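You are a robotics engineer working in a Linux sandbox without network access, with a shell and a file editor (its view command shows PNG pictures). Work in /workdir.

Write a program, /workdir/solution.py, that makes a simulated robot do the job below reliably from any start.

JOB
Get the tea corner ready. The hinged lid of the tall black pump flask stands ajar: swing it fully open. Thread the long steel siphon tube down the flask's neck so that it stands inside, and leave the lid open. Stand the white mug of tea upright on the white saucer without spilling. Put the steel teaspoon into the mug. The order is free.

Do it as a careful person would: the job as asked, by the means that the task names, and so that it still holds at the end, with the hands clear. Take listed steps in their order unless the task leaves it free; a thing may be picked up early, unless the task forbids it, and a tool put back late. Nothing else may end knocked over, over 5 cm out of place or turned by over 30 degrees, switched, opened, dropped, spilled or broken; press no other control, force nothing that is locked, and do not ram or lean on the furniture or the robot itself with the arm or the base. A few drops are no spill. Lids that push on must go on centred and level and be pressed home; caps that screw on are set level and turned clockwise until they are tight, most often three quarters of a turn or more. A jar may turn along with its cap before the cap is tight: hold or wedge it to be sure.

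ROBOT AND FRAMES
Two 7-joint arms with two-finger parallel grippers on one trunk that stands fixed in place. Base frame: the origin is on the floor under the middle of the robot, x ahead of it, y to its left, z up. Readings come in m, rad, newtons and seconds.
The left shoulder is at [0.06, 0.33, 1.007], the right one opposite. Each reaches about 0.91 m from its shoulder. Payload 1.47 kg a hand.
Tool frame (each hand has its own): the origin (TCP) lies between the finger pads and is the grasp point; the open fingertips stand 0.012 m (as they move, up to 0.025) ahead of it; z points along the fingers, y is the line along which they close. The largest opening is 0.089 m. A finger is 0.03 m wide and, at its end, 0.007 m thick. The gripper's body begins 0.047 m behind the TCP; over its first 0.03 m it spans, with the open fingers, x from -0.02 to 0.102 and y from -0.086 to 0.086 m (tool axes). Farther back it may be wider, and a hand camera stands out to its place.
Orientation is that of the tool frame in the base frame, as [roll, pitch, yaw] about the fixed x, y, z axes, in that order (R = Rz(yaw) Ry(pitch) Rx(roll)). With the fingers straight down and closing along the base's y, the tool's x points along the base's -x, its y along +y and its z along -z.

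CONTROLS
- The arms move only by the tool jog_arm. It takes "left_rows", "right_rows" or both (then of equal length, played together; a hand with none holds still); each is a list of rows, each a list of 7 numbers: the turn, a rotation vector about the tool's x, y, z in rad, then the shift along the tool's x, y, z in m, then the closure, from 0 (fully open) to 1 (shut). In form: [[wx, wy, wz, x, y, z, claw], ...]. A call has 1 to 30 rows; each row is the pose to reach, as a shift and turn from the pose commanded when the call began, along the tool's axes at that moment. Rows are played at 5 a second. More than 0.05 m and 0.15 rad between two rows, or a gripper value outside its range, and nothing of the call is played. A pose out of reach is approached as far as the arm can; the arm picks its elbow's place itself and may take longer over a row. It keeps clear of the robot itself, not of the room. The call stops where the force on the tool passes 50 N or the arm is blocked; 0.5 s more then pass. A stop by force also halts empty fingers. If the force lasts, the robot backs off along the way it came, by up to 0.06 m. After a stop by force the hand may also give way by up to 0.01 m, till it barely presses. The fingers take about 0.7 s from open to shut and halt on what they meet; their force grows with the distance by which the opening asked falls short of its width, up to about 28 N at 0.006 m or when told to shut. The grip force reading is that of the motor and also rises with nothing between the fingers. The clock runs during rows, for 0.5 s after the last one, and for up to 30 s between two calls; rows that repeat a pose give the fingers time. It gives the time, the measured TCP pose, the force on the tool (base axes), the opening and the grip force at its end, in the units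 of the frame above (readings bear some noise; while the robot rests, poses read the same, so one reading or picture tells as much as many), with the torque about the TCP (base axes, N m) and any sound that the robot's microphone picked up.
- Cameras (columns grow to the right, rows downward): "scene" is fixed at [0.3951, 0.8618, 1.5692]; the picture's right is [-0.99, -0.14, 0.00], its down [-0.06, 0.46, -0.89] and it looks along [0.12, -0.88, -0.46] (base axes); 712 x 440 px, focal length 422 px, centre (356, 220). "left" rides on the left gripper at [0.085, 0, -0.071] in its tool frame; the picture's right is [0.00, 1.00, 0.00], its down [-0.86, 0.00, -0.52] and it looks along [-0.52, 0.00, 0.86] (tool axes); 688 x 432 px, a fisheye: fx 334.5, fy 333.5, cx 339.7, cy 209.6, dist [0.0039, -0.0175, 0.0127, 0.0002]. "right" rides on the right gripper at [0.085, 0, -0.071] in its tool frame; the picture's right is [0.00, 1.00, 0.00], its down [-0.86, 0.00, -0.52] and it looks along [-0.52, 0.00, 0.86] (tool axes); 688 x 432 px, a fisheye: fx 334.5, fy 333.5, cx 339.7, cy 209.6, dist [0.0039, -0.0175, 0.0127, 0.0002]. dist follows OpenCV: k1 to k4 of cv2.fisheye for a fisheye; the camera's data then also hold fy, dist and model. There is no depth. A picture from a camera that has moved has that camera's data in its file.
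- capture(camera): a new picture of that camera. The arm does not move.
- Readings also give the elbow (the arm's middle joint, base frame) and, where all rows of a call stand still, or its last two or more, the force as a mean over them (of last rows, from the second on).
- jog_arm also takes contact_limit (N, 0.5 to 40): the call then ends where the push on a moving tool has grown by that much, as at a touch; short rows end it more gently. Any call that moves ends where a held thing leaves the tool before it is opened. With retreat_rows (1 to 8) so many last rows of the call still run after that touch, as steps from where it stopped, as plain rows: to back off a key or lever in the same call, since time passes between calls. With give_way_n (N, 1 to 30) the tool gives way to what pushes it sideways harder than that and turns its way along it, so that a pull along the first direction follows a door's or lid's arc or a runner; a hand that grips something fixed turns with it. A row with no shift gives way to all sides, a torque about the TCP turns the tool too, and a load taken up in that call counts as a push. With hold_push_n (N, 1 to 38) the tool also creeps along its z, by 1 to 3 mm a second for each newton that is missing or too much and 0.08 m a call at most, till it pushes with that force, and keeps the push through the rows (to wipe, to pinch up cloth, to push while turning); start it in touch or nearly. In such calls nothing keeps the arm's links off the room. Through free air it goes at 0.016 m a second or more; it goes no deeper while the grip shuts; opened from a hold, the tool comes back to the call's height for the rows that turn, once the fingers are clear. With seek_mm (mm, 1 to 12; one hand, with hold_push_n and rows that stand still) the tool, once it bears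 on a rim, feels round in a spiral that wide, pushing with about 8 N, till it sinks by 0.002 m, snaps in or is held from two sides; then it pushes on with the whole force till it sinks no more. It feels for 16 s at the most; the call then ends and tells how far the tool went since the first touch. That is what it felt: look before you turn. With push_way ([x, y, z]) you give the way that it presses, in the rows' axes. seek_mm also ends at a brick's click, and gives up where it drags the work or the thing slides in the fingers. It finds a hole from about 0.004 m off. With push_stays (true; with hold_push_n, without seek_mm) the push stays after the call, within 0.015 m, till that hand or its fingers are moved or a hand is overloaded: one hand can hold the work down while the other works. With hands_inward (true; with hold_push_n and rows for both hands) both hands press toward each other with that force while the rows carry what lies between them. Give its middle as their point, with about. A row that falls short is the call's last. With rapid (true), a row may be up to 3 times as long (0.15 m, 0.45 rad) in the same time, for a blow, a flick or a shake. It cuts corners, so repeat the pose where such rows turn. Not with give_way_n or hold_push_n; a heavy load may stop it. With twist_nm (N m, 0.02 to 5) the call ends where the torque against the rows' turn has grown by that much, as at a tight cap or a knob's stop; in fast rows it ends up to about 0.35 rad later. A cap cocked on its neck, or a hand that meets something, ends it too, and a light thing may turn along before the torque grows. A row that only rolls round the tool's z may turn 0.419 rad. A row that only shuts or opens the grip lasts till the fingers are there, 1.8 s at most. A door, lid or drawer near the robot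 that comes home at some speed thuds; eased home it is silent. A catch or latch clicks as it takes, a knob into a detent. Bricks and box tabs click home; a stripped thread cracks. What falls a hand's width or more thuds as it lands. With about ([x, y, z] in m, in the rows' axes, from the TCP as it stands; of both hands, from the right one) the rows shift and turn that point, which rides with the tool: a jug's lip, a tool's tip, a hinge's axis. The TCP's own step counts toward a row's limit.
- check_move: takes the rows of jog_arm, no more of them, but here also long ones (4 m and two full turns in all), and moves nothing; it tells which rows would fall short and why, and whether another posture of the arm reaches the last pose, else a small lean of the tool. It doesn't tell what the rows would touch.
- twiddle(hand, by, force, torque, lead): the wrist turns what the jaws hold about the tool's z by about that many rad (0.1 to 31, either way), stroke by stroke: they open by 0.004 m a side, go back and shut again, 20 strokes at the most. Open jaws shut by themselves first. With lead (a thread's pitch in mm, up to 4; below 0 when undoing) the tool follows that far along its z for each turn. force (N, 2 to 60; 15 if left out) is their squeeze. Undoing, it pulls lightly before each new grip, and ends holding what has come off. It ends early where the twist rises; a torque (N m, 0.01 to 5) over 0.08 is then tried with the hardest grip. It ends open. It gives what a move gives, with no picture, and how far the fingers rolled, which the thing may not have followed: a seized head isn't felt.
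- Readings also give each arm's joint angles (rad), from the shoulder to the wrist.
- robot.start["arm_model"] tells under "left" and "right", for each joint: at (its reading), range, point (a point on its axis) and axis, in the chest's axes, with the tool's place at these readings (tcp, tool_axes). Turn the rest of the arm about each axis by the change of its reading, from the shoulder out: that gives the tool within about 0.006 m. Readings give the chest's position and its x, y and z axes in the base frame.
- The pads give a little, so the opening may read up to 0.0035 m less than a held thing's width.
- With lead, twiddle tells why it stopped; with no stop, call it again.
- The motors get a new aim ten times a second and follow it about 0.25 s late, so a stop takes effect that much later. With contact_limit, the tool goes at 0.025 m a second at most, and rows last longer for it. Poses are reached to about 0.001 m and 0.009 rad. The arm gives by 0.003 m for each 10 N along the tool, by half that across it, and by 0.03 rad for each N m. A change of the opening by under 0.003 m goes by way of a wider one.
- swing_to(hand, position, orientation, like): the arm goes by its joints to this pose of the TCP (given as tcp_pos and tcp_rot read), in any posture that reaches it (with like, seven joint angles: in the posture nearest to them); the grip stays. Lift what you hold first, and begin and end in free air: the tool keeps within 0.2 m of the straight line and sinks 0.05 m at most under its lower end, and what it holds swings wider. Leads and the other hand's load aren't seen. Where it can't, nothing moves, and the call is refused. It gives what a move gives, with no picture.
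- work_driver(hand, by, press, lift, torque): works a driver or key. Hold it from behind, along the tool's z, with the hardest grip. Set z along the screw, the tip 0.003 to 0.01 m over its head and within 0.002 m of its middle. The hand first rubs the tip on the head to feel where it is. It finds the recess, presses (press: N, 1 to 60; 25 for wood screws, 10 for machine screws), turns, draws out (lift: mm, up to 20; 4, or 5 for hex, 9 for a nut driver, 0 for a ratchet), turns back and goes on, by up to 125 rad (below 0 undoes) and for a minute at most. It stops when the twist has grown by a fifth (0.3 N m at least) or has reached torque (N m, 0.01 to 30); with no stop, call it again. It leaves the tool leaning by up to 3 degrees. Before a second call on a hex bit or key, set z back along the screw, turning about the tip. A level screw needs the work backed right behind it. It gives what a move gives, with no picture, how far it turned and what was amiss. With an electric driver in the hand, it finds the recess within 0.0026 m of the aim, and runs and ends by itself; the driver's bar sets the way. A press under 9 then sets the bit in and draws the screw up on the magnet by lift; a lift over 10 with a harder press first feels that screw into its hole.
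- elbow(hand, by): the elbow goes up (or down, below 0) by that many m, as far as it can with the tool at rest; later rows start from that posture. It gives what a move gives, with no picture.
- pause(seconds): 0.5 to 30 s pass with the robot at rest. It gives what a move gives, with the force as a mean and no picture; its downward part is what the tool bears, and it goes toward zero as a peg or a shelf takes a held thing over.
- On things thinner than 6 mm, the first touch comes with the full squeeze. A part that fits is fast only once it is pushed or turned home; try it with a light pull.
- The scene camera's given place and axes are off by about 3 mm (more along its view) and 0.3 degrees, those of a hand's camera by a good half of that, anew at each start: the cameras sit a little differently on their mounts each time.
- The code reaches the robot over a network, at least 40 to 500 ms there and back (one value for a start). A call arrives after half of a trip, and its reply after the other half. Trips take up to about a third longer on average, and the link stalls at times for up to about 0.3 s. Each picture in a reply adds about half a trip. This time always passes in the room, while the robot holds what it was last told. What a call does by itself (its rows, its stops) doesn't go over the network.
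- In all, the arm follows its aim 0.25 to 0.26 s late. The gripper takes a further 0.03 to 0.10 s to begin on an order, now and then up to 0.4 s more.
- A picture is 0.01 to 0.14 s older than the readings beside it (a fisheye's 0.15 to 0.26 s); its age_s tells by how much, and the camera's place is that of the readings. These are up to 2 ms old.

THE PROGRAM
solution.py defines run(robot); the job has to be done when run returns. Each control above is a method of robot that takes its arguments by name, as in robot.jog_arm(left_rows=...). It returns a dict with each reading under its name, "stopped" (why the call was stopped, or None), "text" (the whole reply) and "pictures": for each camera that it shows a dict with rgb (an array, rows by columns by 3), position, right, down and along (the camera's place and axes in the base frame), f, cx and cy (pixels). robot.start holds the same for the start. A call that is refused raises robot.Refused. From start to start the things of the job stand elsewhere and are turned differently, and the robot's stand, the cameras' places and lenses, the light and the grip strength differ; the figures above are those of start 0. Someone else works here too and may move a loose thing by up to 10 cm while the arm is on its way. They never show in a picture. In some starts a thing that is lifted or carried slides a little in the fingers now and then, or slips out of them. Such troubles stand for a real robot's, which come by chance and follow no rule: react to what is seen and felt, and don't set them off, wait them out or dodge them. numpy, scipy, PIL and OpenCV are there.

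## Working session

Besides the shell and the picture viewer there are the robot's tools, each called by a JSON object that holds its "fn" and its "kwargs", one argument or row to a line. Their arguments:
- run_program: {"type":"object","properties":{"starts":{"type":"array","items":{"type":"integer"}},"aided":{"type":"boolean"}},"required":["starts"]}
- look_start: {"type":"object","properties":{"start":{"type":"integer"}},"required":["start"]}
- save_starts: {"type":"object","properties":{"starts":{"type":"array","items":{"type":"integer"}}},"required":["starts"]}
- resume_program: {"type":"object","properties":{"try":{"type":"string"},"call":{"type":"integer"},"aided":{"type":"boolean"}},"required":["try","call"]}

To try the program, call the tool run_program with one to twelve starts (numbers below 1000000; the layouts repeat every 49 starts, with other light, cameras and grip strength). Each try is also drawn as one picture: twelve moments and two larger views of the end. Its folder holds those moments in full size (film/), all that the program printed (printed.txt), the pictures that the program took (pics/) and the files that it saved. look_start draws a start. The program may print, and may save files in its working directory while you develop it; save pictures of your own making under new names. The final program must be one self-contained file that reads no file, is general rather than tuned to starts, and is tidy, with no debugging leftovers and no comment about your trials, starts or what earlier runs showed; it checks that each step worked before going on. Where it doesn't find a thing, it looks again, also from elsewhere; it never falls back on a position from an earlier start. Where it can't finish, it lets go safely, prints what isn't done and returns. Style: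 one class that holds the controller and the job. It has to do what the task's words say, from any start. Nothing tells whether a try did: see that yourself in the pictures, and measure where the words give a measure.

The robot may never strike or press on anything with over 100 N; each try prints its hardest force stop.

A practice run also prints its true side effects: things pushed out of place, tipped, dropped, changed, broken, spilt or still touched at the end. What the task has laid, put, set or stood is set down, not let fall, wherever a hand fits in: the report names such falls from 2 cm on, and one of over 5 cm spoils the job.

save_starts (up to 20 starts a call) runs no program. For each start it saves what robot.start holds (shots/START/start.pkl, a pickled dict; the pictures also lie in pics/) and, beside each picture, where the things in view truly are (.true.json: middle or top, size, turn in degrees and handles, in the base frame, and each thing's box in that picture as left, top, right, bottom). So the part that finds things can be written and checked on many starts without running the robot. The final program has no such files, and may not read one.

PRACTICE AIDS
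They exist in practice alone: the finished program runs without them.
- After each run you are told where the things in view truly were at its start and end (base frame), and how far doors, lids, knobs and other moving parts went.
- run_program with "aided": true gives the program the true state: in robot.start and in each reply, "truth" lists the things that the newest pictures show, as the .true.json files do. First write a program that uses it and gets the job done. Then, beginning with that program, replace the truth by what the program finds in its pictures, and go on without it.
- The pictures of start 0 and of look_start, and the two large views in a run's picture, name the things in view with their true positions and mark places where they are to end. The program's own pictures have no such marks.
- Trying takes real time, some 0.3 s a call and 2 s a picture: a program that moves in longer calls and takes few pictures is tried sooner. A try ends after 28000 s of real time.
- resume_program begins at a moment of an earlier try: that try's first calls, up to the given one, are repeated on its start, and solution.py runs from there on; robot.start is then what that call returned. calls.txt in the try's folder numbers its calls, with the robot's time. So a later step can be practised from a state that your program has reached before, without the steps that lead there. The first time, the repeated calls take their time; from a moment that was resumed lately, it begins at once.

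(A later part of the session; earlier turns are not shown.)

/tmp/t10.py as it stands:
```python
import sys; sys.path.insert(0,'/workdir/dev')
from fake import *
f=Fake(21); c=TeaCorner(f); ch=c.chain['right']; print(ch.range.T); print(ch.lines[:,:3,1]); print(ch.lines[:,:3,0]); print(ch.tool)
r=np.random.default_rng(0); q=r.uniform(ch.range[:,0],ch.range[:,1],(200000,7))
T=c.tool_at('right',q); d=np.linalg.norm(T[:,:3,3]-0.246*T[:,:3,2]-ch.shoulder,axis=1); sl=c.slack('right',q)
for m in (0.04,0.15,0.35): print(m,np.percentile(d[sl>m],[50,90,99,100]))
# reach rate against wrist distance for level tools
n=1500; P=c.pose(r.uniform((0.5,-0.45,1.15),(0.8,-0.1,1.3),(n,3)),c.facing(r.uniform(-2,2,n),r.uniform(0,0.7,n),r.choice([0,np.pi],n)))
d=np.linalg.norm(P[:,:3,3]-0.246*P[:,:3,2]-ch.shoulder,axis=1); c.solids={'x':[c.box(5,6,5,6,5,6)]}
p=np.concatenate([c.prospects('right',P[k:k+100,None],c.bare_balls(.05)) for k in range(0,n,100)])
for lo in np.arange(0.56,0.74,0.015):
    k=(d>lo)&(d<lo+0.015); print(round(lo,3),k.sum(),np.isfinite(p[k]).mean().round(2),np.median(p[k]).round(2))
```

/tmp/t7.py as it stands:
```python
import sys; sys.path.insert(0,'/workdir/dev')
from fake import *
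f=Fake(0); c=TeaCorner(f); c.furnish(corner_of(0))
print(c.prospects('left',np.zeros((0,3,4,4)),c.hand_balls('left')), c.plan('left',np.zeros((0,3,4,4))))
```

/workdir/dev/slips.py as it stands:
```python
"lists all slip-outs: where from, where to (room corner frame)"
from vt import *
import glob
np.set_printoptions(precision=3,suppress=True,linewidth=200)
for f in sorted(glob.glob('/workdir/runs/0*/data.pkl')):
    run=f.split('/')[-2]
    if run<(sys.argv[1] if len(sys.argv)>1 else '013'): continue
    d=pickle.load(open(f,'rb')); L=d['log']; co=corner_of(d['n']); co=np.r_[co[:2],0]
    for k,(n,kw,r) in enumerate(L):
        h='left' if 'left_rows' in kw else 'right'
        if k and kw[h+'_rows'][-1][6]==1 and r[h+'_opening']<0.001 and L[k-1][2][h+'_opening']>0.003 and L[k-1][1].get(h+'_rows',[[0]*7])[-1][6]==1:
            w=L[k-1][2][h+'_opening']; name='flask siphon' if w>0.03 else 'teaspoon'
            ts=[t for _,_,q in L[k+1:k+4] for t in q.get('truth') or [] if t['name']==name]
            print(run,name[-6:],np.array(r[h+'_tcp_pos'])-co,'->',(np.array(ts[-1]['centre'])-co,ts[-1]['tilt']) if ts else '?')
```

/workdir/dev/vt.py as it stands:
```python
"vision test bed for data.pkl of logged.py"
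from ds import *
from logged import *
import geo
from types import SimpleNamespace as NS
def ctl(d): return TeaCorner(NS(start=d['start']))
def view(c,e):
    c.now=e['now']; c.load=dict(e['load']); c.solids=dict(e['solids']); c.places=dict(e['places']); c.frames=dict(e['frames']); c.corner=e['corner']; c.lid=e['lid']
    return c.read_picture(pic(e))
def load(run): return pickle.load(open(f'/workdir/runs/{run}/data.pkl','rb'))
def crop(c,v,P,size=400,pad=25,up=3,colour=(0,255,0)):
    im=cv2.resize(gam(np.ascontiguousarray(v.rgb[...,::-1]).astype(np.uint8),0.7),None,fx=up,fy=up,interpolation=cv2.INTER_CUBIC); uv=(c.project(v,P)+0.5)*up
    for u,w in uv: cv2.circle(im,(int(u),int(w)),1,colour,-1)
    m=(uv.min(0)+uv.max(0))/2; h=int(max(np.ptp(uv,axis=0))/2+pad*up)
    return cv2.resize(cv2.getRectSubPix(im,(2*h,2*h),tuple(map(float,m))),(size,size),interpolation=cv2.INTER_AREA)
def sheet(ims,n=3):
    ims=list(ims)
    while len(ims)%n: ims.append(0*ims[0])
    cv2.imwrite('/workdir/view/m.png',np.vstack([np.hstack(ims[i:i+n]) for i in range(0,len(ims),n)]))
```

View /workdir/view/m.png

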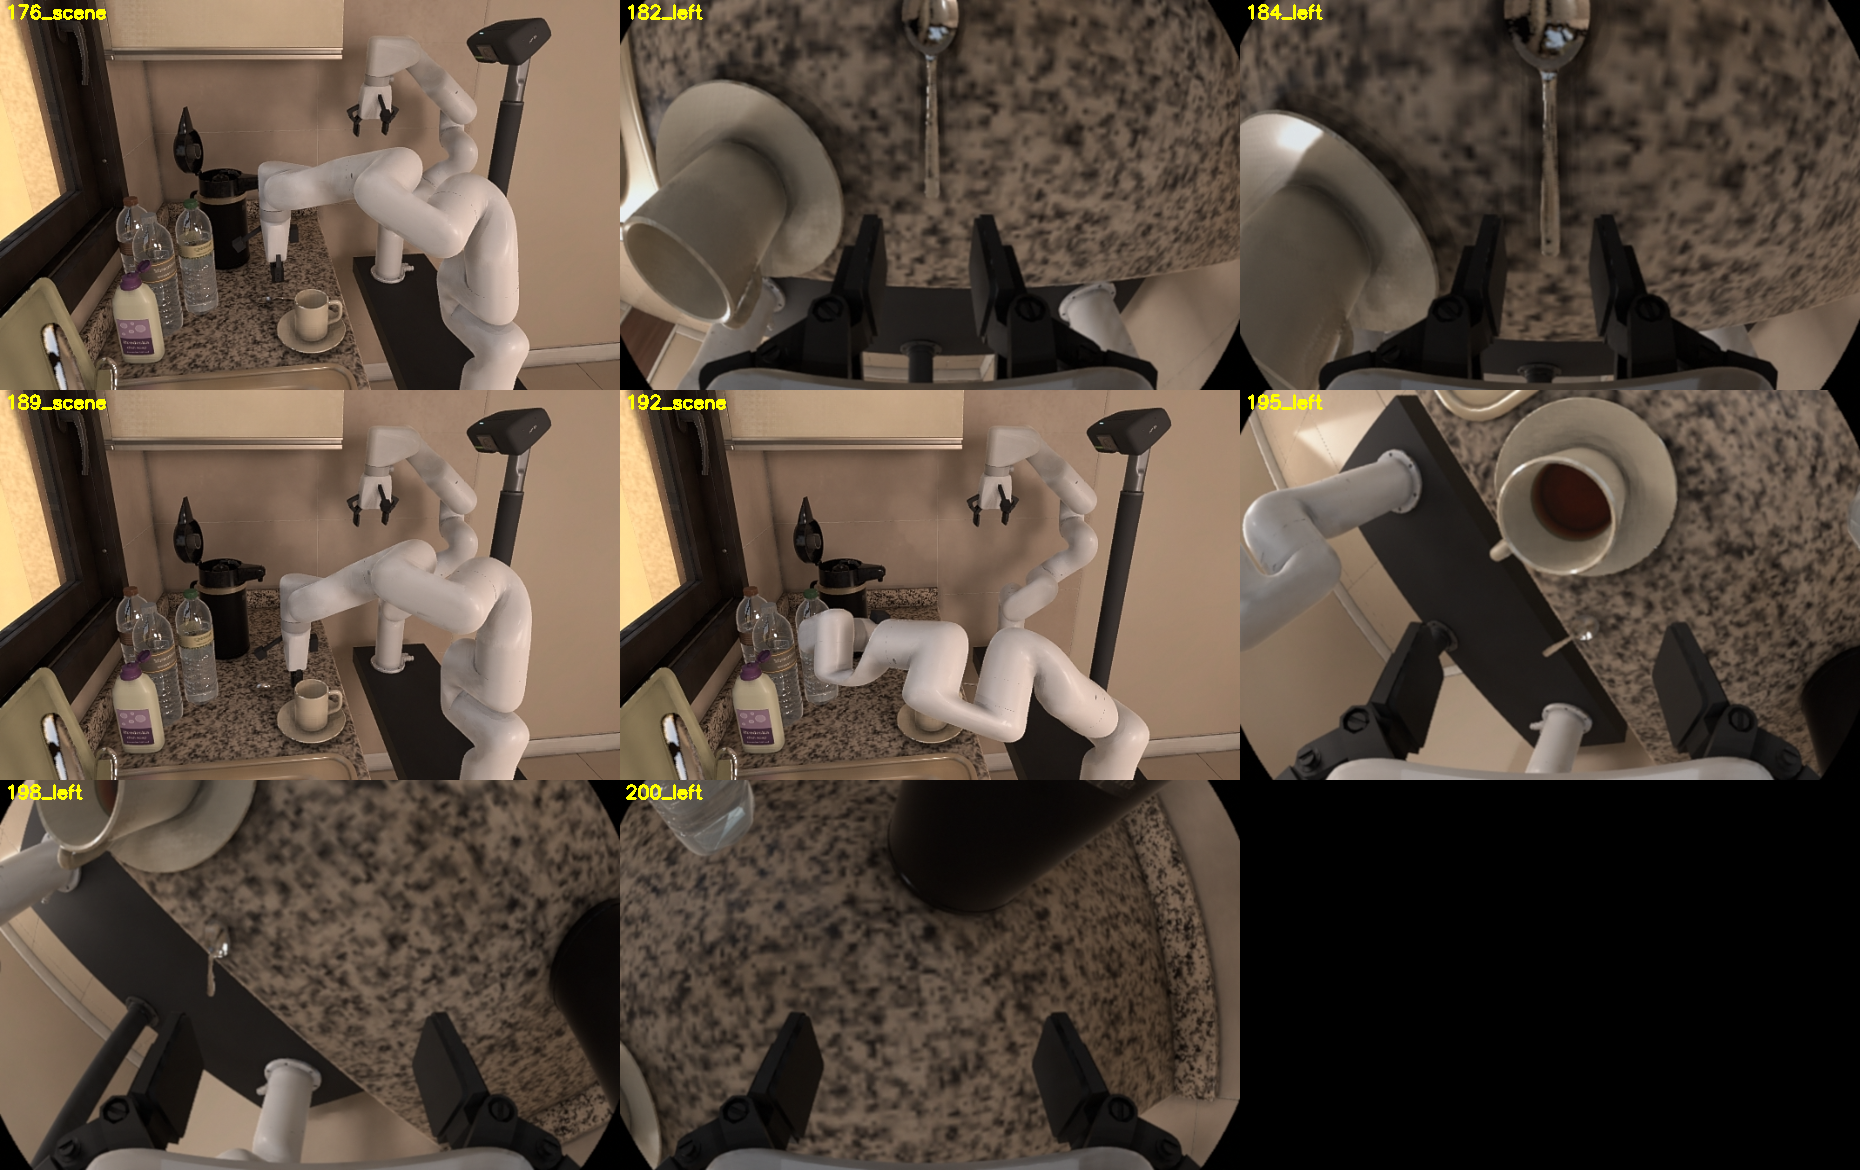

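```bash
cd /workdir && dev/py dev/slips.py 2>&1 | tail -50; ls runs | sed 's/_start.*//' | uniq -c | tr '\n' ' '; df -h /workdir | tail -1
```

```text
014_start131 aspoon [0.066 0.334 1.001] -> (array([0.069, 0.376, 0.907]), 18)
014_start205 siphon [0.118 0.247 0.981] -> (array([0.118, 0.375, 0.915]), 84)
014_start205 aspoon [0.171 0.534 1.108] -> (array([0.199, 0.565, 0.907]), 18)
014_start269 siphon [0.118 0.234 0.995] -> (array([0.078, 0.373, 0.915]), 84)
014_start67 siphon [0.119 0.244 1.019] -> (array([0.179, 0.355, 0.915]), 84)
014_start67 aspoon [0.046 0.549 1.076] -> (array([-0.093,  0.616,  0.036]), 26)
016_start67 siphon [0.133 0.35  1.056] -> (array([0.127, 0.413, 0.915]), 84)
016_start67 aspoon [0.231 0.512 0.937] -> (array([0.233, 0.563, 0.907]), 18)
016_start7 siphon [0.085 0.213 1.409] -> (array([0.219, 0.243, 0.915]), 84)
016_start7 aspoon [0.261 0.394 0.95 ] -> (array([0.271, 0.432, 0.907]), 18)
018_start343 aspoon [0.11  0.67  1.147] -> (array([0.144, 0.64 , 0.986]), 18)
018_start344 siphon [0.157 0.238 1.322] -> (array([0.264, 0.087, 0.915]), 84)
018_start347 siphon [0.118 0.275 1.018] -> (array([0.119, 0.376, 0.915]), 84)
021_start354 aspoon [0.118 0.514 1.02 ] -> (array([0.117, 0.515, 0.907]), 13)
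021_start356 aspoon [0.128 0.513 0.944] -> (array([0.162, 0.517, 0.907]), 13)
021_start361 siphon [0.13  0.289 1.14 ] -> (array([0.138, 0.4  , 0.915]), 84)
022_start363 siphon [0.177 0.211 1.069] -> (array([0.218, 0.301, 0.915]), 84)
022_start363 aspoon [0.153 0.514 1.039] -> (array([0.137, 0.484, 0.907]), 5)
022_start365 aspoon [0.098 0.35  1.023] -> (array([0.068, 0.37 , 0.907]), 13)
022_start365 aspoon [0.083 0.333 0.95 ] -> (array([0.06 , 0.369, 0.908]), 176)
023_start370 siphon [0.118 0.258 1.016] -> (array([0.118, 0.36 , 0.915]), 84)
023_start370 aspoon [0.16  0.559 1.066] -> (array([0.207, 0.586, 0.907]), 13)
023_start371 aspoon [0.129 0.649 1.027] -> (array([0.131, 0.65 , 0.974]), 62)
023_start374 aspoon [0.064 0.511 0.946] -> (array([0.022, 0.484, 0.907]), 5)
023_start374 aspoon [0.055 0.501 0.965] -> (array([-0.222,  0.532,  0.053]), 18)
024_start356 aspoon [0.218 0.567 1.064] -> (array([0.257, 0.469, 0.907]), 18)
024_start365 siphon [0.293 0.688 1.018] -> (array([0.329, 0.216, 1.081]), 11)
024_start373 aspoon [0.126 0.591 1.04 ] -> (array([0.072, 0.585, 0.918]), 15)
027_start379 siphon [0.117 0.263 1.016] -> (array([0.12 , 0.358, 0.915]), 84)
027_start379 aspoon [0.208 0.472 0.977] -> (array([0.212, 0.413, 0.907]), 5)
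031_start1028 aspoon [0.165 0.571 1.064] -> (array([0.154, 0.601, 0.919]), 22)
032_start1037 siphon [0.104 0.227 1.005] -> (array([0.148, 0.319, 0.915]), 84)
032_start1044 siphon [0.184 0.667 1.025] -> (array([0.374, 0.216, 1.074]), 1)
      1 004       1 005       1 006       1 007       1 008       1 009       4 010       3 011       6 012       2 013      12 014       2 015       6 016       2 017       8 018       1 020       8 021       8 022       8 023       5 024       2 025       1 026       7 027       7 028       7 029      10 030      12 031      10 032      10 033       1 034       1 035       1 036       1 037       1 038      12 039       1 040       1 041      12 042 /dev/vda        252G  5.0G   77G   7% /
```

```bash
cd /workdir && cat dev/parts/2a_sight.py dev/parts/2b_things.py
```

```text
    # ---------------------------------------------------------------- pictures

    @staticmethod
    def project(view, points):
        """Pixels of points in the base frame; those behind the camera fall outside the picture."""
        x, y, z = np.moveaxis((np.asarray(points, float) - view.position) @ view.axes.T, -1, 0)
        if view.dist is None:
            scale = 1 / np.maximum(z, 1e-3)
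        else:
            off = np.sqrt(x * x + y * y) + 1e-9
            angle = np.minimum(np.arctan2(off, z), 1.5)
            scale = angle * np.polyval(np.r_[view.dist[::-1], 1], angle ** 2) / off
        return np.stack([view.cx + view.f * scale * x, view.cy + view.fy * scale * y], -1)

    @staticmethod
    def sample(image, pixels):
        """The image's values at these pixels, zero outside it."""
        flat = pixels.reshape(-1, 2)
        rows = np.zeros((len(flat) // 1024 + 1, 1024, 2), np.float32)
        rows.reshape(-1, 2)[:len(flat)] = np.clip(flat, -9, 9999)
        values = cv2.remap(image, rows, None, cv2.INTER_LINEAR).reshape((-1,) + image.shape[2:])
        return values[:len(flat)].reshape(pixels.shape[:-1] + image.shape[2:])

    @staticmethod
    def blur(image, sigma):
        return cv2.GaussianBlur(image, (0, 0), sigma)

    @classmethod
    def slopes(cls, shade, sigma):
        shade = cls.blur(shade, sigma)
        return cv2.Sobel(shade, -1, 1, 0, scale=0.125), cv2.Sobel(shade, -1, 0, 1, scale=0.125)

    def cover(self, view, centres, radii):
        """The pixels that these balls cover."""
        mask = np.zeros(view.shade.shape, np.uint8)
        turn = np.arange(16)[:, None] * np.pi / 8
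        for centre, radius in zip(centres, radii):
            ray = centre - view.position
            distance = np.linalg.norm(ray)
            if ray @ view.axes[2] > 0.3 * distance and distance > 1.2 * radius:
                side = self.unit(np.cross(ray, view.axes[0]))
                rim = np.cos(turn) * side + np.sin(turn) * np.cross(ray / distance, side)
                outline = self.project(view, centre + rim * radius * distance / np.sqrt(distance ** 2 - radius ** 2))
                cv2.fillConvexPoly(mask, np.round(outline).astype(np.int32), 1)
        return mask > 0

    def read_picture(self, picture):
        """A picture with its camera, its measures of edge and speckle, and the pixels that the robot leaves free."""
        rgb = picture["rgb"].astype(np.float32)
        view = SimpleNamespace(
            rgb=rgb, shade=np.log(rgb.mean(2) + 10), position=np.array(picture["position"]),
            axes=np.array([picture["right"], picture["down"], picture["along"]]), f=picture["f"],
            fy=picture.get("fy", picture["f"]), cx=picture["cx"], cy=picture["cy"],
            dist=np.array(picture["dist"]) if picture.get("model") == "fisheye" else None)
        gx, gy = self.slopes(view.shade, 0.8)
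        view.slope = np.dstack([gx, gy])
        xx, yy, xy = (self.blur(part, 2.5) for part in (gx * gx, gy * gy, gx * gy))
        weakest = np.maximum((xx + yy) / 2 - np.hypot((xx - yy) / 2, xy), 0)
        view.speckle = weakest / (weakest + 0.012 ** 2)
        rows, columns = np.indices(view.shade.shape)
        hidden = (view.dist is not None) & (np.hypot(columns - view.cx, rows - view.cy) > 1.0 * view.f)
        for hand in HANDS:
            hidden = hidden | self.cover(view, *self.limb(hand))
        view.free = cv2.erode(np.uint8(~hidden), np.ones((5, 5), np.uint8), borderValue=0).astype(np.float32)
        return view

    def capture(self, camera):
        return self.read_picture(self.robot.capture(camera=camera)["pictures"][camera])

    def look(self, points, own, distance, slope, avoid=()):
        """Takes a picture of these points with an empty hand's camera, if possible not from toward the places to avoid."""
        rand, count, target = self.rng.uniform, 4000, np.mean(points, 0)
        hands = [hand for hand in HANDS if not len(self.load[hand])]
        axes = self.facing(rand(-np.pi, np.pi, count), rand(*slope, count), rand(-np.pi, np.pi, count))
        places = target - axes[..., 2] * rand(*distance, (count, 1))
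        poses = self.pose(places, axes @ self.spin(Y, CAMERA_SQUINT)) @ self.pose(-CAMERA_AT)
        free = self.hand_gap(poses, self.bare_balls(WIDEST), self.scenery()) > 0.04
        free &= self.spare_reach(poses, hands) > 0.02
        poses, places, axes = poses[free], places[free], axes[free]
        rays = points - places[:, None]
        x, y, z = np.moveaxis(rays @ axes, -1, 0)
        lines = points[:, None] - rays[:, :, None] * np.linspace(0.15, 0.9, 12)[:, None]
        clear = self.gap(self.scenery([*own, "counter"]), lines, np.full(12, 0.01)) > 0
        for hand in set(HANDS) - set(hands):
            clear &= self.ball_gap(lines.reshape(-1, 12, 3), np.full(12, 0.01), *self.limb(hand, False)).reshape(clear.shape) > 0
        merit = 5 * np.mean(clear & (np.abs(x) < 0.42 * z) & (np.abs(y) < z), 1)
        for place in avoid:
            merit += 2 * np.minimum(np.linalg.norm(axes[..., 2] - self.unit(target - place), axis=1), 0.9)
        best = np.argsort(-merit)[:120]
        return self.capture(self.approach(poses[best, None], dict.fromkeys(hands, merit[best]), WIDEST, "to look")[0])

    @staticmethod
    def grid(xs, ys, z=0.0):
        return np.stack(np.broadcast_arrays(xs[None, :], ys[:, None], z), -1)

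    def rod_match(self, view, points, radius):
        """How well the view shows both edges of a rod along each row of points: 1 at best."""
        side = radius * self.unit(np.cross(points[:, -1:] - points[:, :1], points - view.position))
        pixels = self.project(view, np.stack([points - side, points + side]))
        slope = self.sample(view.slope, pixels)
        across = (slope * self.unit(pixels[1] - pixels[0])).sum(-1) / np.sqrt((slope ** 2).sum(-1) + 0.015 ** 2)
        return (((across[0] - across[1]) / 2) ** 2).mean(-1)

    # ---------------------------------------------------------------- finding the kitchen

    def find_room(self, views):
        """Places the kitchen where its granite shows speckle and the wall, sink and cupboards next to it do not."""
        points, signs = [], []
        for start, end, inward, outward in GRANITE_BORDERS:
            for point in np.linspace(start, end, 14):
                for way, sign in ((inward, 1), (outward, -1)):
                    points += [point + np.multiply(way, depth) for depth in (0.004, 0.010, 0.018, 0.028, 0.045)]
                    signs += [sign] * 5
        points, signs = np.array(points), np.array(signs)
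        best = np.array([0.35, -0.60, 0.0])
        for reach, step in ((0.45, 0.0125), (0.02, 0.002)):
            span = np.arange(-reach, reach + step / 2, step)
            corners = best + self.grid(span[np.abs(span) < 0.25], span).reshape(-1, 3)
            score = 0
            for view in views:
                sharp = np.clip(0.5 / np.linalg.norm(best + points - view.position, axis=1), 0, 1)
                pixels = self.project(view, corners[:, None] + points)
                score = score + self.sample((view.speckle - 0.5) * view.free, pixels) @ (signs * sharp)
            best = corners[np.argmax(score)]
        self.corner = best + (0.004, -0.003, 0)
        self.solids = {name: self.build(shape, self.pose(self.corner)) for name, shape in ROOM.items()}

    # ---------------------------------------------------------------- finding things on the counter

    def from_above(self, view):
        """The view as seen straight down from its place, with measures of how each spot differs from granite."""
        origin, height = self.corner + (-0.2, -0.12, COUNTER), view.position[2] - COUNTER
        pixels = self.project(view, origin + self.grid(np.arange(720) * PIXEL, np.arange(960) * PIXEL))
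        rgb, free = np.log(self.sample(self.blur(view.rgb, 0.6), pixels) + 10), self.sample(view.free, pixels)
        cx, cy = (view.position - origin)[:2] / PIXEL
        plan = SimpleNamespace(position=view.position, axes=np.array([X, Y, -Z]), f=height / PIXEL, fy=height / PIXEL,
                               cx=cx, cy=cy, dist=None, free=cv2.erode(free, np.ones((3, 3))))
        plan.detail = np.linalg.norm(np.gradient(pixels, axis=0), axis=-1).astype(np.float32)
        plan.detail = np.minimum(plan.detail, np.linalg.norm(np.gradient(pixels, axis=1), axis=-1).astype(np.float32))
        granite = np.zeros(free.shape, bool)
        granite[100:700, 165:520] = free[100:700, 165:520] > 0.9
        granite &= plan.detail >= np.median(plan.detail[granite]) if granite.any() else False
        if granite.sum() < 2000:
            granite[:], plan.free[:] = True, 0
        shade = rgb.mean(2)
        gx, gy = self.slopes(shade, 0.7)
        power = gx * gx + gy * gy
        usual = np.median(power[granite]) + 1e-6
        shade, (blue, green) = shade - np.median(shade[granite]), self.off_colour(rgb, granite, plan.free)
        plan.fields = {"edge": np.dstack([gy * gy - gx * gx, -2 * gx * gy]) / (power + 2 * usual)[..., None],
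                       "plain": 1 - 2 * power / (power + usual), "light": np.clip(shade / 0.35, -1, 1),
                       "dark": np.clip(-shade / 0.7, -1, 1), "green": np.clip(green / 3, -1, 1),
                       "odd": 0.8 - 8 / (8 + blue * blue + green * green)}
        return plan

    def off_colour(self, rgb, granite, free):
        """How much bluer and greener than granite of the same shade each spot is, in units of the usual scatter."""
        parts = rgb @ np.float32([(1 / 3, -1, -0.5), (1 / 3, 0, 1), (1 / 3, 1, -0.5)]) * free[..., None]
        parts = (self.blur(parts, 0.8) - self.blur(parts, 12) / (self.blur(free, 12)[..., None] + 1e-3)) * free[..., None]
        shade, tints = parts[..., :1], parts[..., 1:]
        flecks = np.abs(shade[granite, 0]) >= np.median(np.abs(shade[granite]))
        tints = tints - shade * np.median(tints[granite][flecks] / (shade[granite][flecks] + 1e-9), 0)
        return np.moveaxis(tints / (1.5 * np.median(np.abs(tints[granite]), 0) + 1e-4), -1, 0)

    def outline(self, view, solids):
        """The pixels that these solids cover."""
        mask, turn = np.zeros(view.free.shape, np.uint8), self.bearing(np.arange(16) * np.pi / 8)
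        for frame, half, middle in solids:
            rim = np.array(self.mesh((-1, 1), (-1, 1), (0,))).T * half if middle is None else turn * (half[0] + middle)
            corners = self.carry(frame, np.r_[rim - half[-1] * Z, rim + half[-1] * Z])
            corners[:, 2] = np.minimum(corners[:, 2], view.position[2] - 0.02)
            cv2.fillConvexPoly(mask, cv2.convexHull(np.round(self.project(view, corners)).astype(np.int32)), 1)
        return mask

    def weigh(self, plan, name, smear=0.0):
        """A plan's measures, weighted by how well this thing would be seen at each spot."""
        hidden = [solid for other in HIDERS.get(name, ()) for solid in self.solids.get(other, [])]
        weight = plan.free * np.minimum(plan.detail, 1) * (1 - cv2.dilate(self.outline(plan, hidden), np.ones((7, 7))))
        fields = {kind: (field.T * weight.T).T.copy() for kind, field in plan.fields.items()} | {"seen": weight}
        if smear:
            fields = {kind: self.blur(field, smear / PIXEL) for kind, field in fields.items()}
        return plan, fields

    def match(self, seen, frames, marks):
        """How well the weighed plans bear out a thing's marks at each of these poses."""
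        frames, total = np.float32(frames), np.zeros(len(frames))
        turns = frames[:, :3, :3].transpose(1, 0, 2)
        for kind, rows in marks.items():
            rows = np.float32(rows)
            places, (tx, ty, tz) = turns @ rows[:, :3].T + frames[:, :3, 3].T[..., None], turns @ rows[:, 3:6].T
            for plan, fields in seen:
                x, y, z = places - np.float32(plan.position)[:, None, None]
                if kind == "edge":
                    nx, ny, nz = ty * z - tz * y, tz * x - tx * z, tx * y - ty * x
                    out = rows[:, 6] / np.sqrt(nx * nx + ny * ny + nz * nz + 1e-8)
                    x, y, z = x + out * nx, y + out * ny, z + out * nz
                scale = np.float32(plan.f) / np.maximum(-z, 1e-3)
                values = self.sample(fields[kind], np.stack([x * scale + float(plan.cx), y * scale + float(plan.cy)], -1))
                if kind == "edge":
                    values = ((values[..., 0] * (ny * ny - nx * nx) - 2 * values[..., 1] * nx * ny)
                              / (nx * nx + ny * ny + 0.02 * z * z))
                total += values @ rows[:, 7]
        return total

    @classmethod
    def marks(cls, *strokes):
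        """A thing's marks, by kind, from strokes: (kind, weight, points along it, distance of a tube's outline)."""
        marks = {}
        for kind, weight, points, *sides in strokes:
            points = np.array(points, float)
            along = cls.unit(np.gradient(points, axis=0)) if kind == "edge" else 0 * points
            for side in (-sides[0], sides[0]) if sides else (0,):
                rest = np.tile([side, weight / len(points) / (1 + len(sides))], (len(points), 1))
                marks[kind] = np.r_[marks.get(kind, np.zeros((0, 8))), np.c_[points, along, rest]]
        spots = marks["edge"][::4, :7]
        return marks | {"seen": np.c_[spots, np.full(len(spots), -CHANCE / len(spots))]}

    @classmethod
    def ring(cls, radius, z, count):
        return cls.bearing((np.arange(count) + 0.5) * 2 * np.pi / count) * radius + z * Z

    def look_of(self, name):
        """What a thing looks like, in its own frame."""
        ring, line = self.ring, np.linspace
        if name == "saucer":
            return self.marks(("edge", 1.2, ring(.0805, .0195, 48)), ("plain", 0.25, ring(.07, .018, 16)),
                              ("light", 0.15, ring(.073, .019, 16)), ("light", -0.2, ring(.087, .019, 16)))
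        if name == "mug":
            return self.marks(("edge", 0.47, ring(.038, .088, 40)), ("edge", 0.3, ring(.0345, .088, 24)),
                              ("light", 0.06, ring(.0365, .089, 20)), ("odd", 0.18, ring(.0365, .089, 20)),
                              ("edge", 0.55, MUG_HANDLE, .006), ("edge", -0.16, MUG_HANDLE, .013), ("dark", -0.07, MUG_HANDLE),
                              ("edge", 0.17, ring(.037, .004, 20)), ("edge", 0.18, ring(.034, .048, 16)),
                              ("dark", 0.09, ring(.026, .045, 10)), ("odd", 0.07, ring(.015, .045, 6)))
        if name == "spoon":
            along = line(-.066, .018, 16)
            handle = np.c_[along, 0 * along, np.interp(along, (-.068, -.045, 0, .02), (.001, .002, .01, .012))]
            bowl = {size: ring(size * np.array([.022, .014, 0]), .008, 16) + .047 * X for size in (.85, 1, 1.25, 1.6, 2.3)}
            near, far = (np.r_[handle[::2] + off * Y, handle[::2] - off * Y] for off in (.006, .011))
            return self.marks(("edge", 0.18, handle[:8], .0038), ("edge", 0.25, handle[8:], .0025), ("edge", 0.45, bowl[1]),
                              ("edge", -0.15, handle[::2]), ("edge", -0.1, line(-.11 * X, -.078 * X, 6), .003),
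                              ("light", 0.14, handle), ("dark", 0.22, near), ("dark", 0.1, bowl[1.25]),
                              ("odd", 0.24, handle), ("odd", 0.19, bowl[.85]), ("odd", -0.39, far), ("odd", -0.26, bowl[1.6]),
                              ("odd", -0.18, bowl[2.3]), ("green", -0.31, far), ("plain", -0.12, far))
        tube = line(-.04 * Z, -.206 * Z, 20)
        return self.marks(("edge", 0.58, tube, .004), ("edge", -0.26, tube[::2], .011), ("odd", 0.16, tube),
                          ("odd", -0.32, np.r_[tube[::2] + .014 * Y, tube[::2] - .014 * Y]),
                          ("edge", 0.13, ring(.0235, .005, 16)), ("edge", 0.17, ring(.0235, -.011, 16)),
                          ("edge", 0.1, ring(.0235, -.016, 16)), ("edge", 0.17, line(-.004 * Z, .004 * Z, 3), .0235),
                          ("dark", 0.16, ring(.016, .002, 8)), ("odd", 0.08, ring(.016, .002, 8)),
                          ("odd", -0.18, ring(.04, 0, 12)), ("edge", -0.1, line(-.01 * Z, .01 * Z, 3), .004),
                          ("edge", -0.13, line(-.216 * Z, -.245 * Z, 5), .004), ("edge", -0.08, line(.04 * Z, .07 * Z, 5), .004))

    def standing(self, name, rows):
        """Poses of a thing that rests on the counter, or of the mug on the saucer, from rows of x, y and heading."""
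        places = np.c_[rows[:, :2], np.full(len(rows), COUNTER)]
        if name == "mug" and "saucer" in self.places:
            places[np.linalg.norm(rows[:, :2] - self.places["saucer"][:2], axis=1) < 0.1, 2] += SAUCER_FLOOR
        frames = self.pose(places, self.spin(Z, rows[:, 2]))
        return frames @ self.pose(*SIPHON_LYING) if name == "siphon" else frames

    def search(self, name, plans, known=None):
        """The best place for a thing, as x, y and heading, and how like the thing it looks there (about 1 at best).

        With a known place, only its surroundings are searched and it has the benefit of the doubt.
        """
        marks, count = self.look_of(name), {"saucer": 1, "mug": 12}.get(name, 60)
        blurred, sharp = ([self.weigh(plan, name, smear) for plan in plans] for smear in (0.002, 0.0))

        def score(rows):
            favour = 0 if known is None else 0.15 * np.exp(-(((rows - known) / (0.01, 0.01, 0.15)) ** 2).sum(1))
            return self.match(sharp, self.standing(name, rows), marks) + favour

        places = self.grid(np.arange(0.0, 0.5, 0.005), np.arange(0.0, 0.76, 0.005)).reshape(-1, 3) + self.corner
        if known is not None:
            places = places[np.linalg.norm(places[:, :2] - known[:2], axis=1) < 0.125]
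        rows = np.c_[np.repeat(places[:, :2], count, 0), np.tile(np.arange(count) * 2 * np.pi / count, len(places))]
        for every, keep in ((3, 20000), (1, 1500)):
            few = {kind: part[::every] * np.r_[np.ones(7), len(part) / len(part[::every])] for kind, part in marks.items()}
            scores = np.concatenate([self.match(blurred, self.standing(name, part), few)
                                     for part in np.array_split(rows, len(rows) // 4000 + 1)])
            rows = rows[np.argsort(-scores)[:keep]]
        rows = rows[np.sort(np.unique(np.round(rows / (0.015, 0.015, 0.3)), axis=0, return_index=True)[1])[:40]]
        rows = rows if known is None else np.r_[rows, [known] * 4]
        rows = self.climb(score, rows, (0.003, 0.003, 3.0 / count if count > 1 else 0.0), 12, 16)[0]
        frame = self.standing(name, rows[:1])
        chance = self.match(sharp, frame, {"seen": marks["seen"]})[0]
        return rows[0], (self.match(sharp, frame, marks)[0] - chance) / max(-chance / CHANCE, 0.7)

    def in_sight(self, name, plan):
        """How much of a thing a plan would show at its noted place."""
        return -self.match([self.weigh(plan, name)], self.frames[name][None], {"seen": self.look_of(name)["seen"]})[0] / CHANCE
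```

```bash
cd /workdir && cat dev/tests/t12.py; cat /tmp/sum12.sh; echo; cat dev/tests/t7.py; echo; cat dev/tests/t10.py; echo; cat dev/fake.py
```

```text
"exposure of the carried siphon near the counter's edge; the state at the grip is cached"
import sys,os; sys.path.insert(0,'/workdir/dev')
from fake import *
class Stop(Exception): pass
class O(TeaCorner):
    def confirm(s,h): pass
    def check(s,n,h): pass
    def find(s,n,k=1): pass
    def watch(s): pass
    def ease(s,h,poses,limit,step=.005): s.move(h,poses); return 0.002
    def take(s,h,n,way,w):
        s.move(h,way); s.claw[h]=1-(w[0]+0.008)/WIDEST; s.jog(h,[s.aim[h]]); s.trail=[s.aim[h]]
        if w[0]>0.03: raise Stop(h,way)
for s in [int(a) for a in sys.argv[1:]] or range(49):
    f=Fake(s%49); c=O(f); name='/tmp/t12_%d.pkl'%s
    if not os.path.exists(name):
        furnish(c,s%49); know(c,truth(s%49),LID_OPEN)
        try: c.pick_siphon(True)
        except Stop as e: pickle.dump(({k:v for k,v in c.__dict__.items() if k not in('robot','now')},{k:v for k,v in f.now.items() if k!='pictures'},e.args),open(name,'wb'))
    state,f.now,(h,way)=pickle.load(open(name,'rb')); c.__dict__.update(state); c.now=f.now; t0=time.process_time()
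    c.hold(h,'siphon',c.frames['siphon'])
    if os.environ.get('OLD'): c.move(h,[c.shifted(c.aim[h],0.02*Z),c.shifted(way[0],0.01*Z)],step=0.012)
    else: c.move(h,[c.shifted(c.aim[h],0.02*Z)],step=0.008)
    try: w=c.reach_neck(h)
    except Trouble as e: print(s,'FAIL',e); continue
    P=c.carry(np.array(c.trail)@np.linalg.inv(c.grip),[-.03*Z])[:,0]-c.corner; hh=np.maximum(P[:,2]-.92,0); d=np.minimum(P[:,0],SINK-P[:,1])
    risk=1/(1+np.exp((d-.02-.3*hh)/(.015+.08*hh)))
    print(s,h[0],'r %.0f rows %d sum %.1f mean %.2f xmin %.2f cpu %.0f'%(1000*list(RISES)[10-len(w)],len(P),risk.sum(),risk.mean(),P[hh>.12,0].min(),time.process_time()-t0),flush=True)
awk '/FAIL/{f++;print;next}{n++;r+=$4;rows+=$6;s+=$8;m+=$10;x+=$12;c+=$14}END{printf "n %d fail %d rise %.1f rows %.1f sum %.2f mean %.3f xmin %.3f cpu %.1f\n",n,f,r/n,rows/n,s/n,m/n,x/n,c/n}' $1

"spoon: id<49 as laid out; 49..97 moved <=10cm; 98.. dropped anywhere near the saucer / carry zone. prints exposure near the edge"
import sys; sys.path.insert(0,'/workdir/dev')
from fake import *
class O(TeaCorner):
    def confirm(s,h): pass
    def check(s,n,h): pass
    def find(s,n,k=1): pass
    def watch(s): pass
    def ease(s,h,poses,limit,step=.005): s.move(h,poses); return 0.002
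    def take(s,h,n,way,w): s.move(h,way); s.claw[h]=1-(w[0]+0.008)/WIDEST; s.jog(h,[s.aim[h]]); s.trail=[s.aim[h]]; s.notes.append(h[0])
    def shift(s,n,w): s.notes.append('SHIFT'); TeaCorner.shift(s,n,w); s.notes.append(str(np.round(s.places[n]-s.corner,2)))
    def let_go(s,h,o,way):
        P=np.array(s.trail)@np.linalg.inv(s.grip); c=P[:,:3,3]-s.corner; out=np.linalg.norm(P[:,:2,3]-s.places['mug'][:2],axis=1)>0.04
        risk=1/(1+np.exp((c[:,0]-0.02-0.3*(c[:,2]-.9))/0.015))
        s.notes.append('along %.0f short %.0f rows %d risk %.1f'%(1000*s.carry(s.grip,s.fingertip(.01)*Z)[0],1000*(s.carry(P[-1],[.07,0,.008])[2]-.915),len(P),(risk*out).sum())); TeaCorner.let_go(s,h,o,way)
for s in [int(a) for a in sys.argv[1:]] or range(49):
    f=Fake(s%49); c=O(f); c.notes=[]; furnish(c,s%49); th=truth(s%49); know(c,th,LID_OPEN); del c.solids['siphon']; rng=np.random.default_rng(s); line='%2d'%s
    c.note('mug',np.r_[c.places['saucer'][:2],c.places['mug'][2]]); p=c.places['spoon']; t0=time.time()
    while s>=49:
        a=rng.uniform(-3.14,3.14); row=p+np.r_[rng.uniform(.03,.1)*np.array([np.cos(a),np.sin(a)]),0]
        if s>=98: row=c.corner+np.r_[rng.uniform((.02,.3),(.36,.74)),a]
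        g=c.hand_gap(c.standing('spoon',row[None]),SPOON_BALLS,c.scenery(['counter','spoon']))[0]
        if g>0 and (s<98 or g<0.025) and row[0]>c.corner[0]+.01: c.note('spoon',row); break
    line+=' '+str(np.round(c.places['spoon']-c.corner,2))
    try: c.place_spoon()
    except Trouble as e: line+=' FAIL '+str(e)[-16:]
    print(line,*c.notes,'%.0fs'%(time.time()-t0),flush=True)

"spoon tangent to the saucer (ids>=1000) or the t7 placements"
import sys; sys.path.insert(0,'/workdir/dev')
from fake import *
class O(TeaCorner):
    def confirm(s,h): pass
    def check(s,n,h): pass
    def find(s,n,k=1): pass
    def watch(s): pass
    def ease(s,h,poses,limit,step=.005): s.move(h,poses); return 0.002
    def take(s,h,n,way,w): s.move(h,way); s.claw[h]=1-(w[0]+0.008)/WIDEST; s.jog(h,[s.aim[h]]); s.trail=[s.aim[h]]; s.notes.append(h[0])
    def shift(s,n,w): s.notes.append('SHIFT'); TeaCorner.shift(s,n,w); s.notes.append(str(np.round(s.places[n]-s.corner,2)))
    def drag(s,n,w): s.notes.append('DRAG'); TeaCorner.drag(s,n,w); s.notes.append(str(np.round(s.places[n]-s.corner,2)))
class F(Fake):
    def jog_arm(s,**kw): return Fake.jog_arm(s,**{k:v for k,v in kw.items() if 'rows' in k})
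for s in [int(a) for a in sys.argv[1:]]:
    f=F(s%49); c=O(f); c.notes=[]; furnish(c,s%49); th=truth(s%49); know(c,th,LID_OPEN); del c.solids['siphon']; rng=np.random.default_rng(s); line='%2d'%s
    c.note('mug',np.r_[c.places['saucer'][:2],c.places['mug'][2]]); p=c.places['spoon']; t0=time.time()
    while True:
        a=rng.uniform(-3.14,3.14); row=p+np.r_[rng.uniform(.03,.1)*np.array([np.cos(a),np.sin(a)]),0]
        row=c.corner+np.r_[rng.uniform((.02,.3),(.36,.74)),a]
        g=c.hand_gap(c.standing('spoon',row[None]),SPOON_BALLS,c.scenery(['counter','spoon']))[0]
        if s<1000 and g>0 and g<0.025 and row[0]>c.corner[0]+.01: break
        if s>=1000 and -0.022<g<0.0 and row[0]>c.corner[0]+.03 and c.hand_gap(c.standing('spoon',row[None]),SPOON_BALLS,c.scenery(['counter','spoon','saucer']))[0]>0: break
    if s==1050: row=np.array([.416,.037,.02]); c.note('mug',np.r_[c.places['saucer'][:2],-.42])
    c.note('spoon',row); own=c.carry(np.linalg.inv(c.frames['spoon']),c.frames['saucer'][:3,3])
    line+=' '+str(np.round(c.places['spoon']-c.corner,2))+' saucer at %.0f %.0f'%(1000*own[0],1000*abs(own[1]))
    try: c.place_spoon()
    except Trouble as e: line+=' FAIL '+str(e)[-16:]
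    print(line,*c.notes,'%.0fs'%(time.time()-t0),flush=True)

"kinematic stand-in for the robot"
from aid import *
from geo import load
class Fake:
    class Refused(Exception): pass
    def __init__(s,n):
        s.start=load(n); s.now=dict(s.start); s.m=TeaCorner(s); s.calls=0; s.rows=0; s.trail=[]
    def jog_arm(s,**kw):
        now=dict(s.now); now['stopped']=None; s.calls+=1
        for h in HANDS:
            rows=kw.get(h+'_rows')
            if rows is None: continue
            rows=np.array(rows); s.rows+=len(rows); s.m.now=s.now
            q=s.m.joints(h); T=s.m.tool_at(h,q[None])[0]
            T0=s.m.tool(h)
            way=np.array([T0@s.m.pose(r[3:6],Rotation.from_rotvec(r[:3]).as_matrix()) for r in rows])
            al,good=s.m.follow(h,q[None],way[None]); q=al[0,-1]; T=s.m.tool_at(h,q[None])[0]
            now[h+'_joint angles']=q.tolist(); now[h+'_tcp_pos']=T[:3,3].tolist(); now[h+'_tcp_rot']=Rotation.from_matrix(T[:3,:3]).as_euler('xyz').tolist()
            now[h+'_opening']=WIDEST*(1-rows[-1,6]); s.trail.append((h,al[0]))
        now['time_s']=s.now['time_s']+0.2*len(kw.get("left_rows") or kw.get("right_rows"))+0.8
        s.now=now; return now
```

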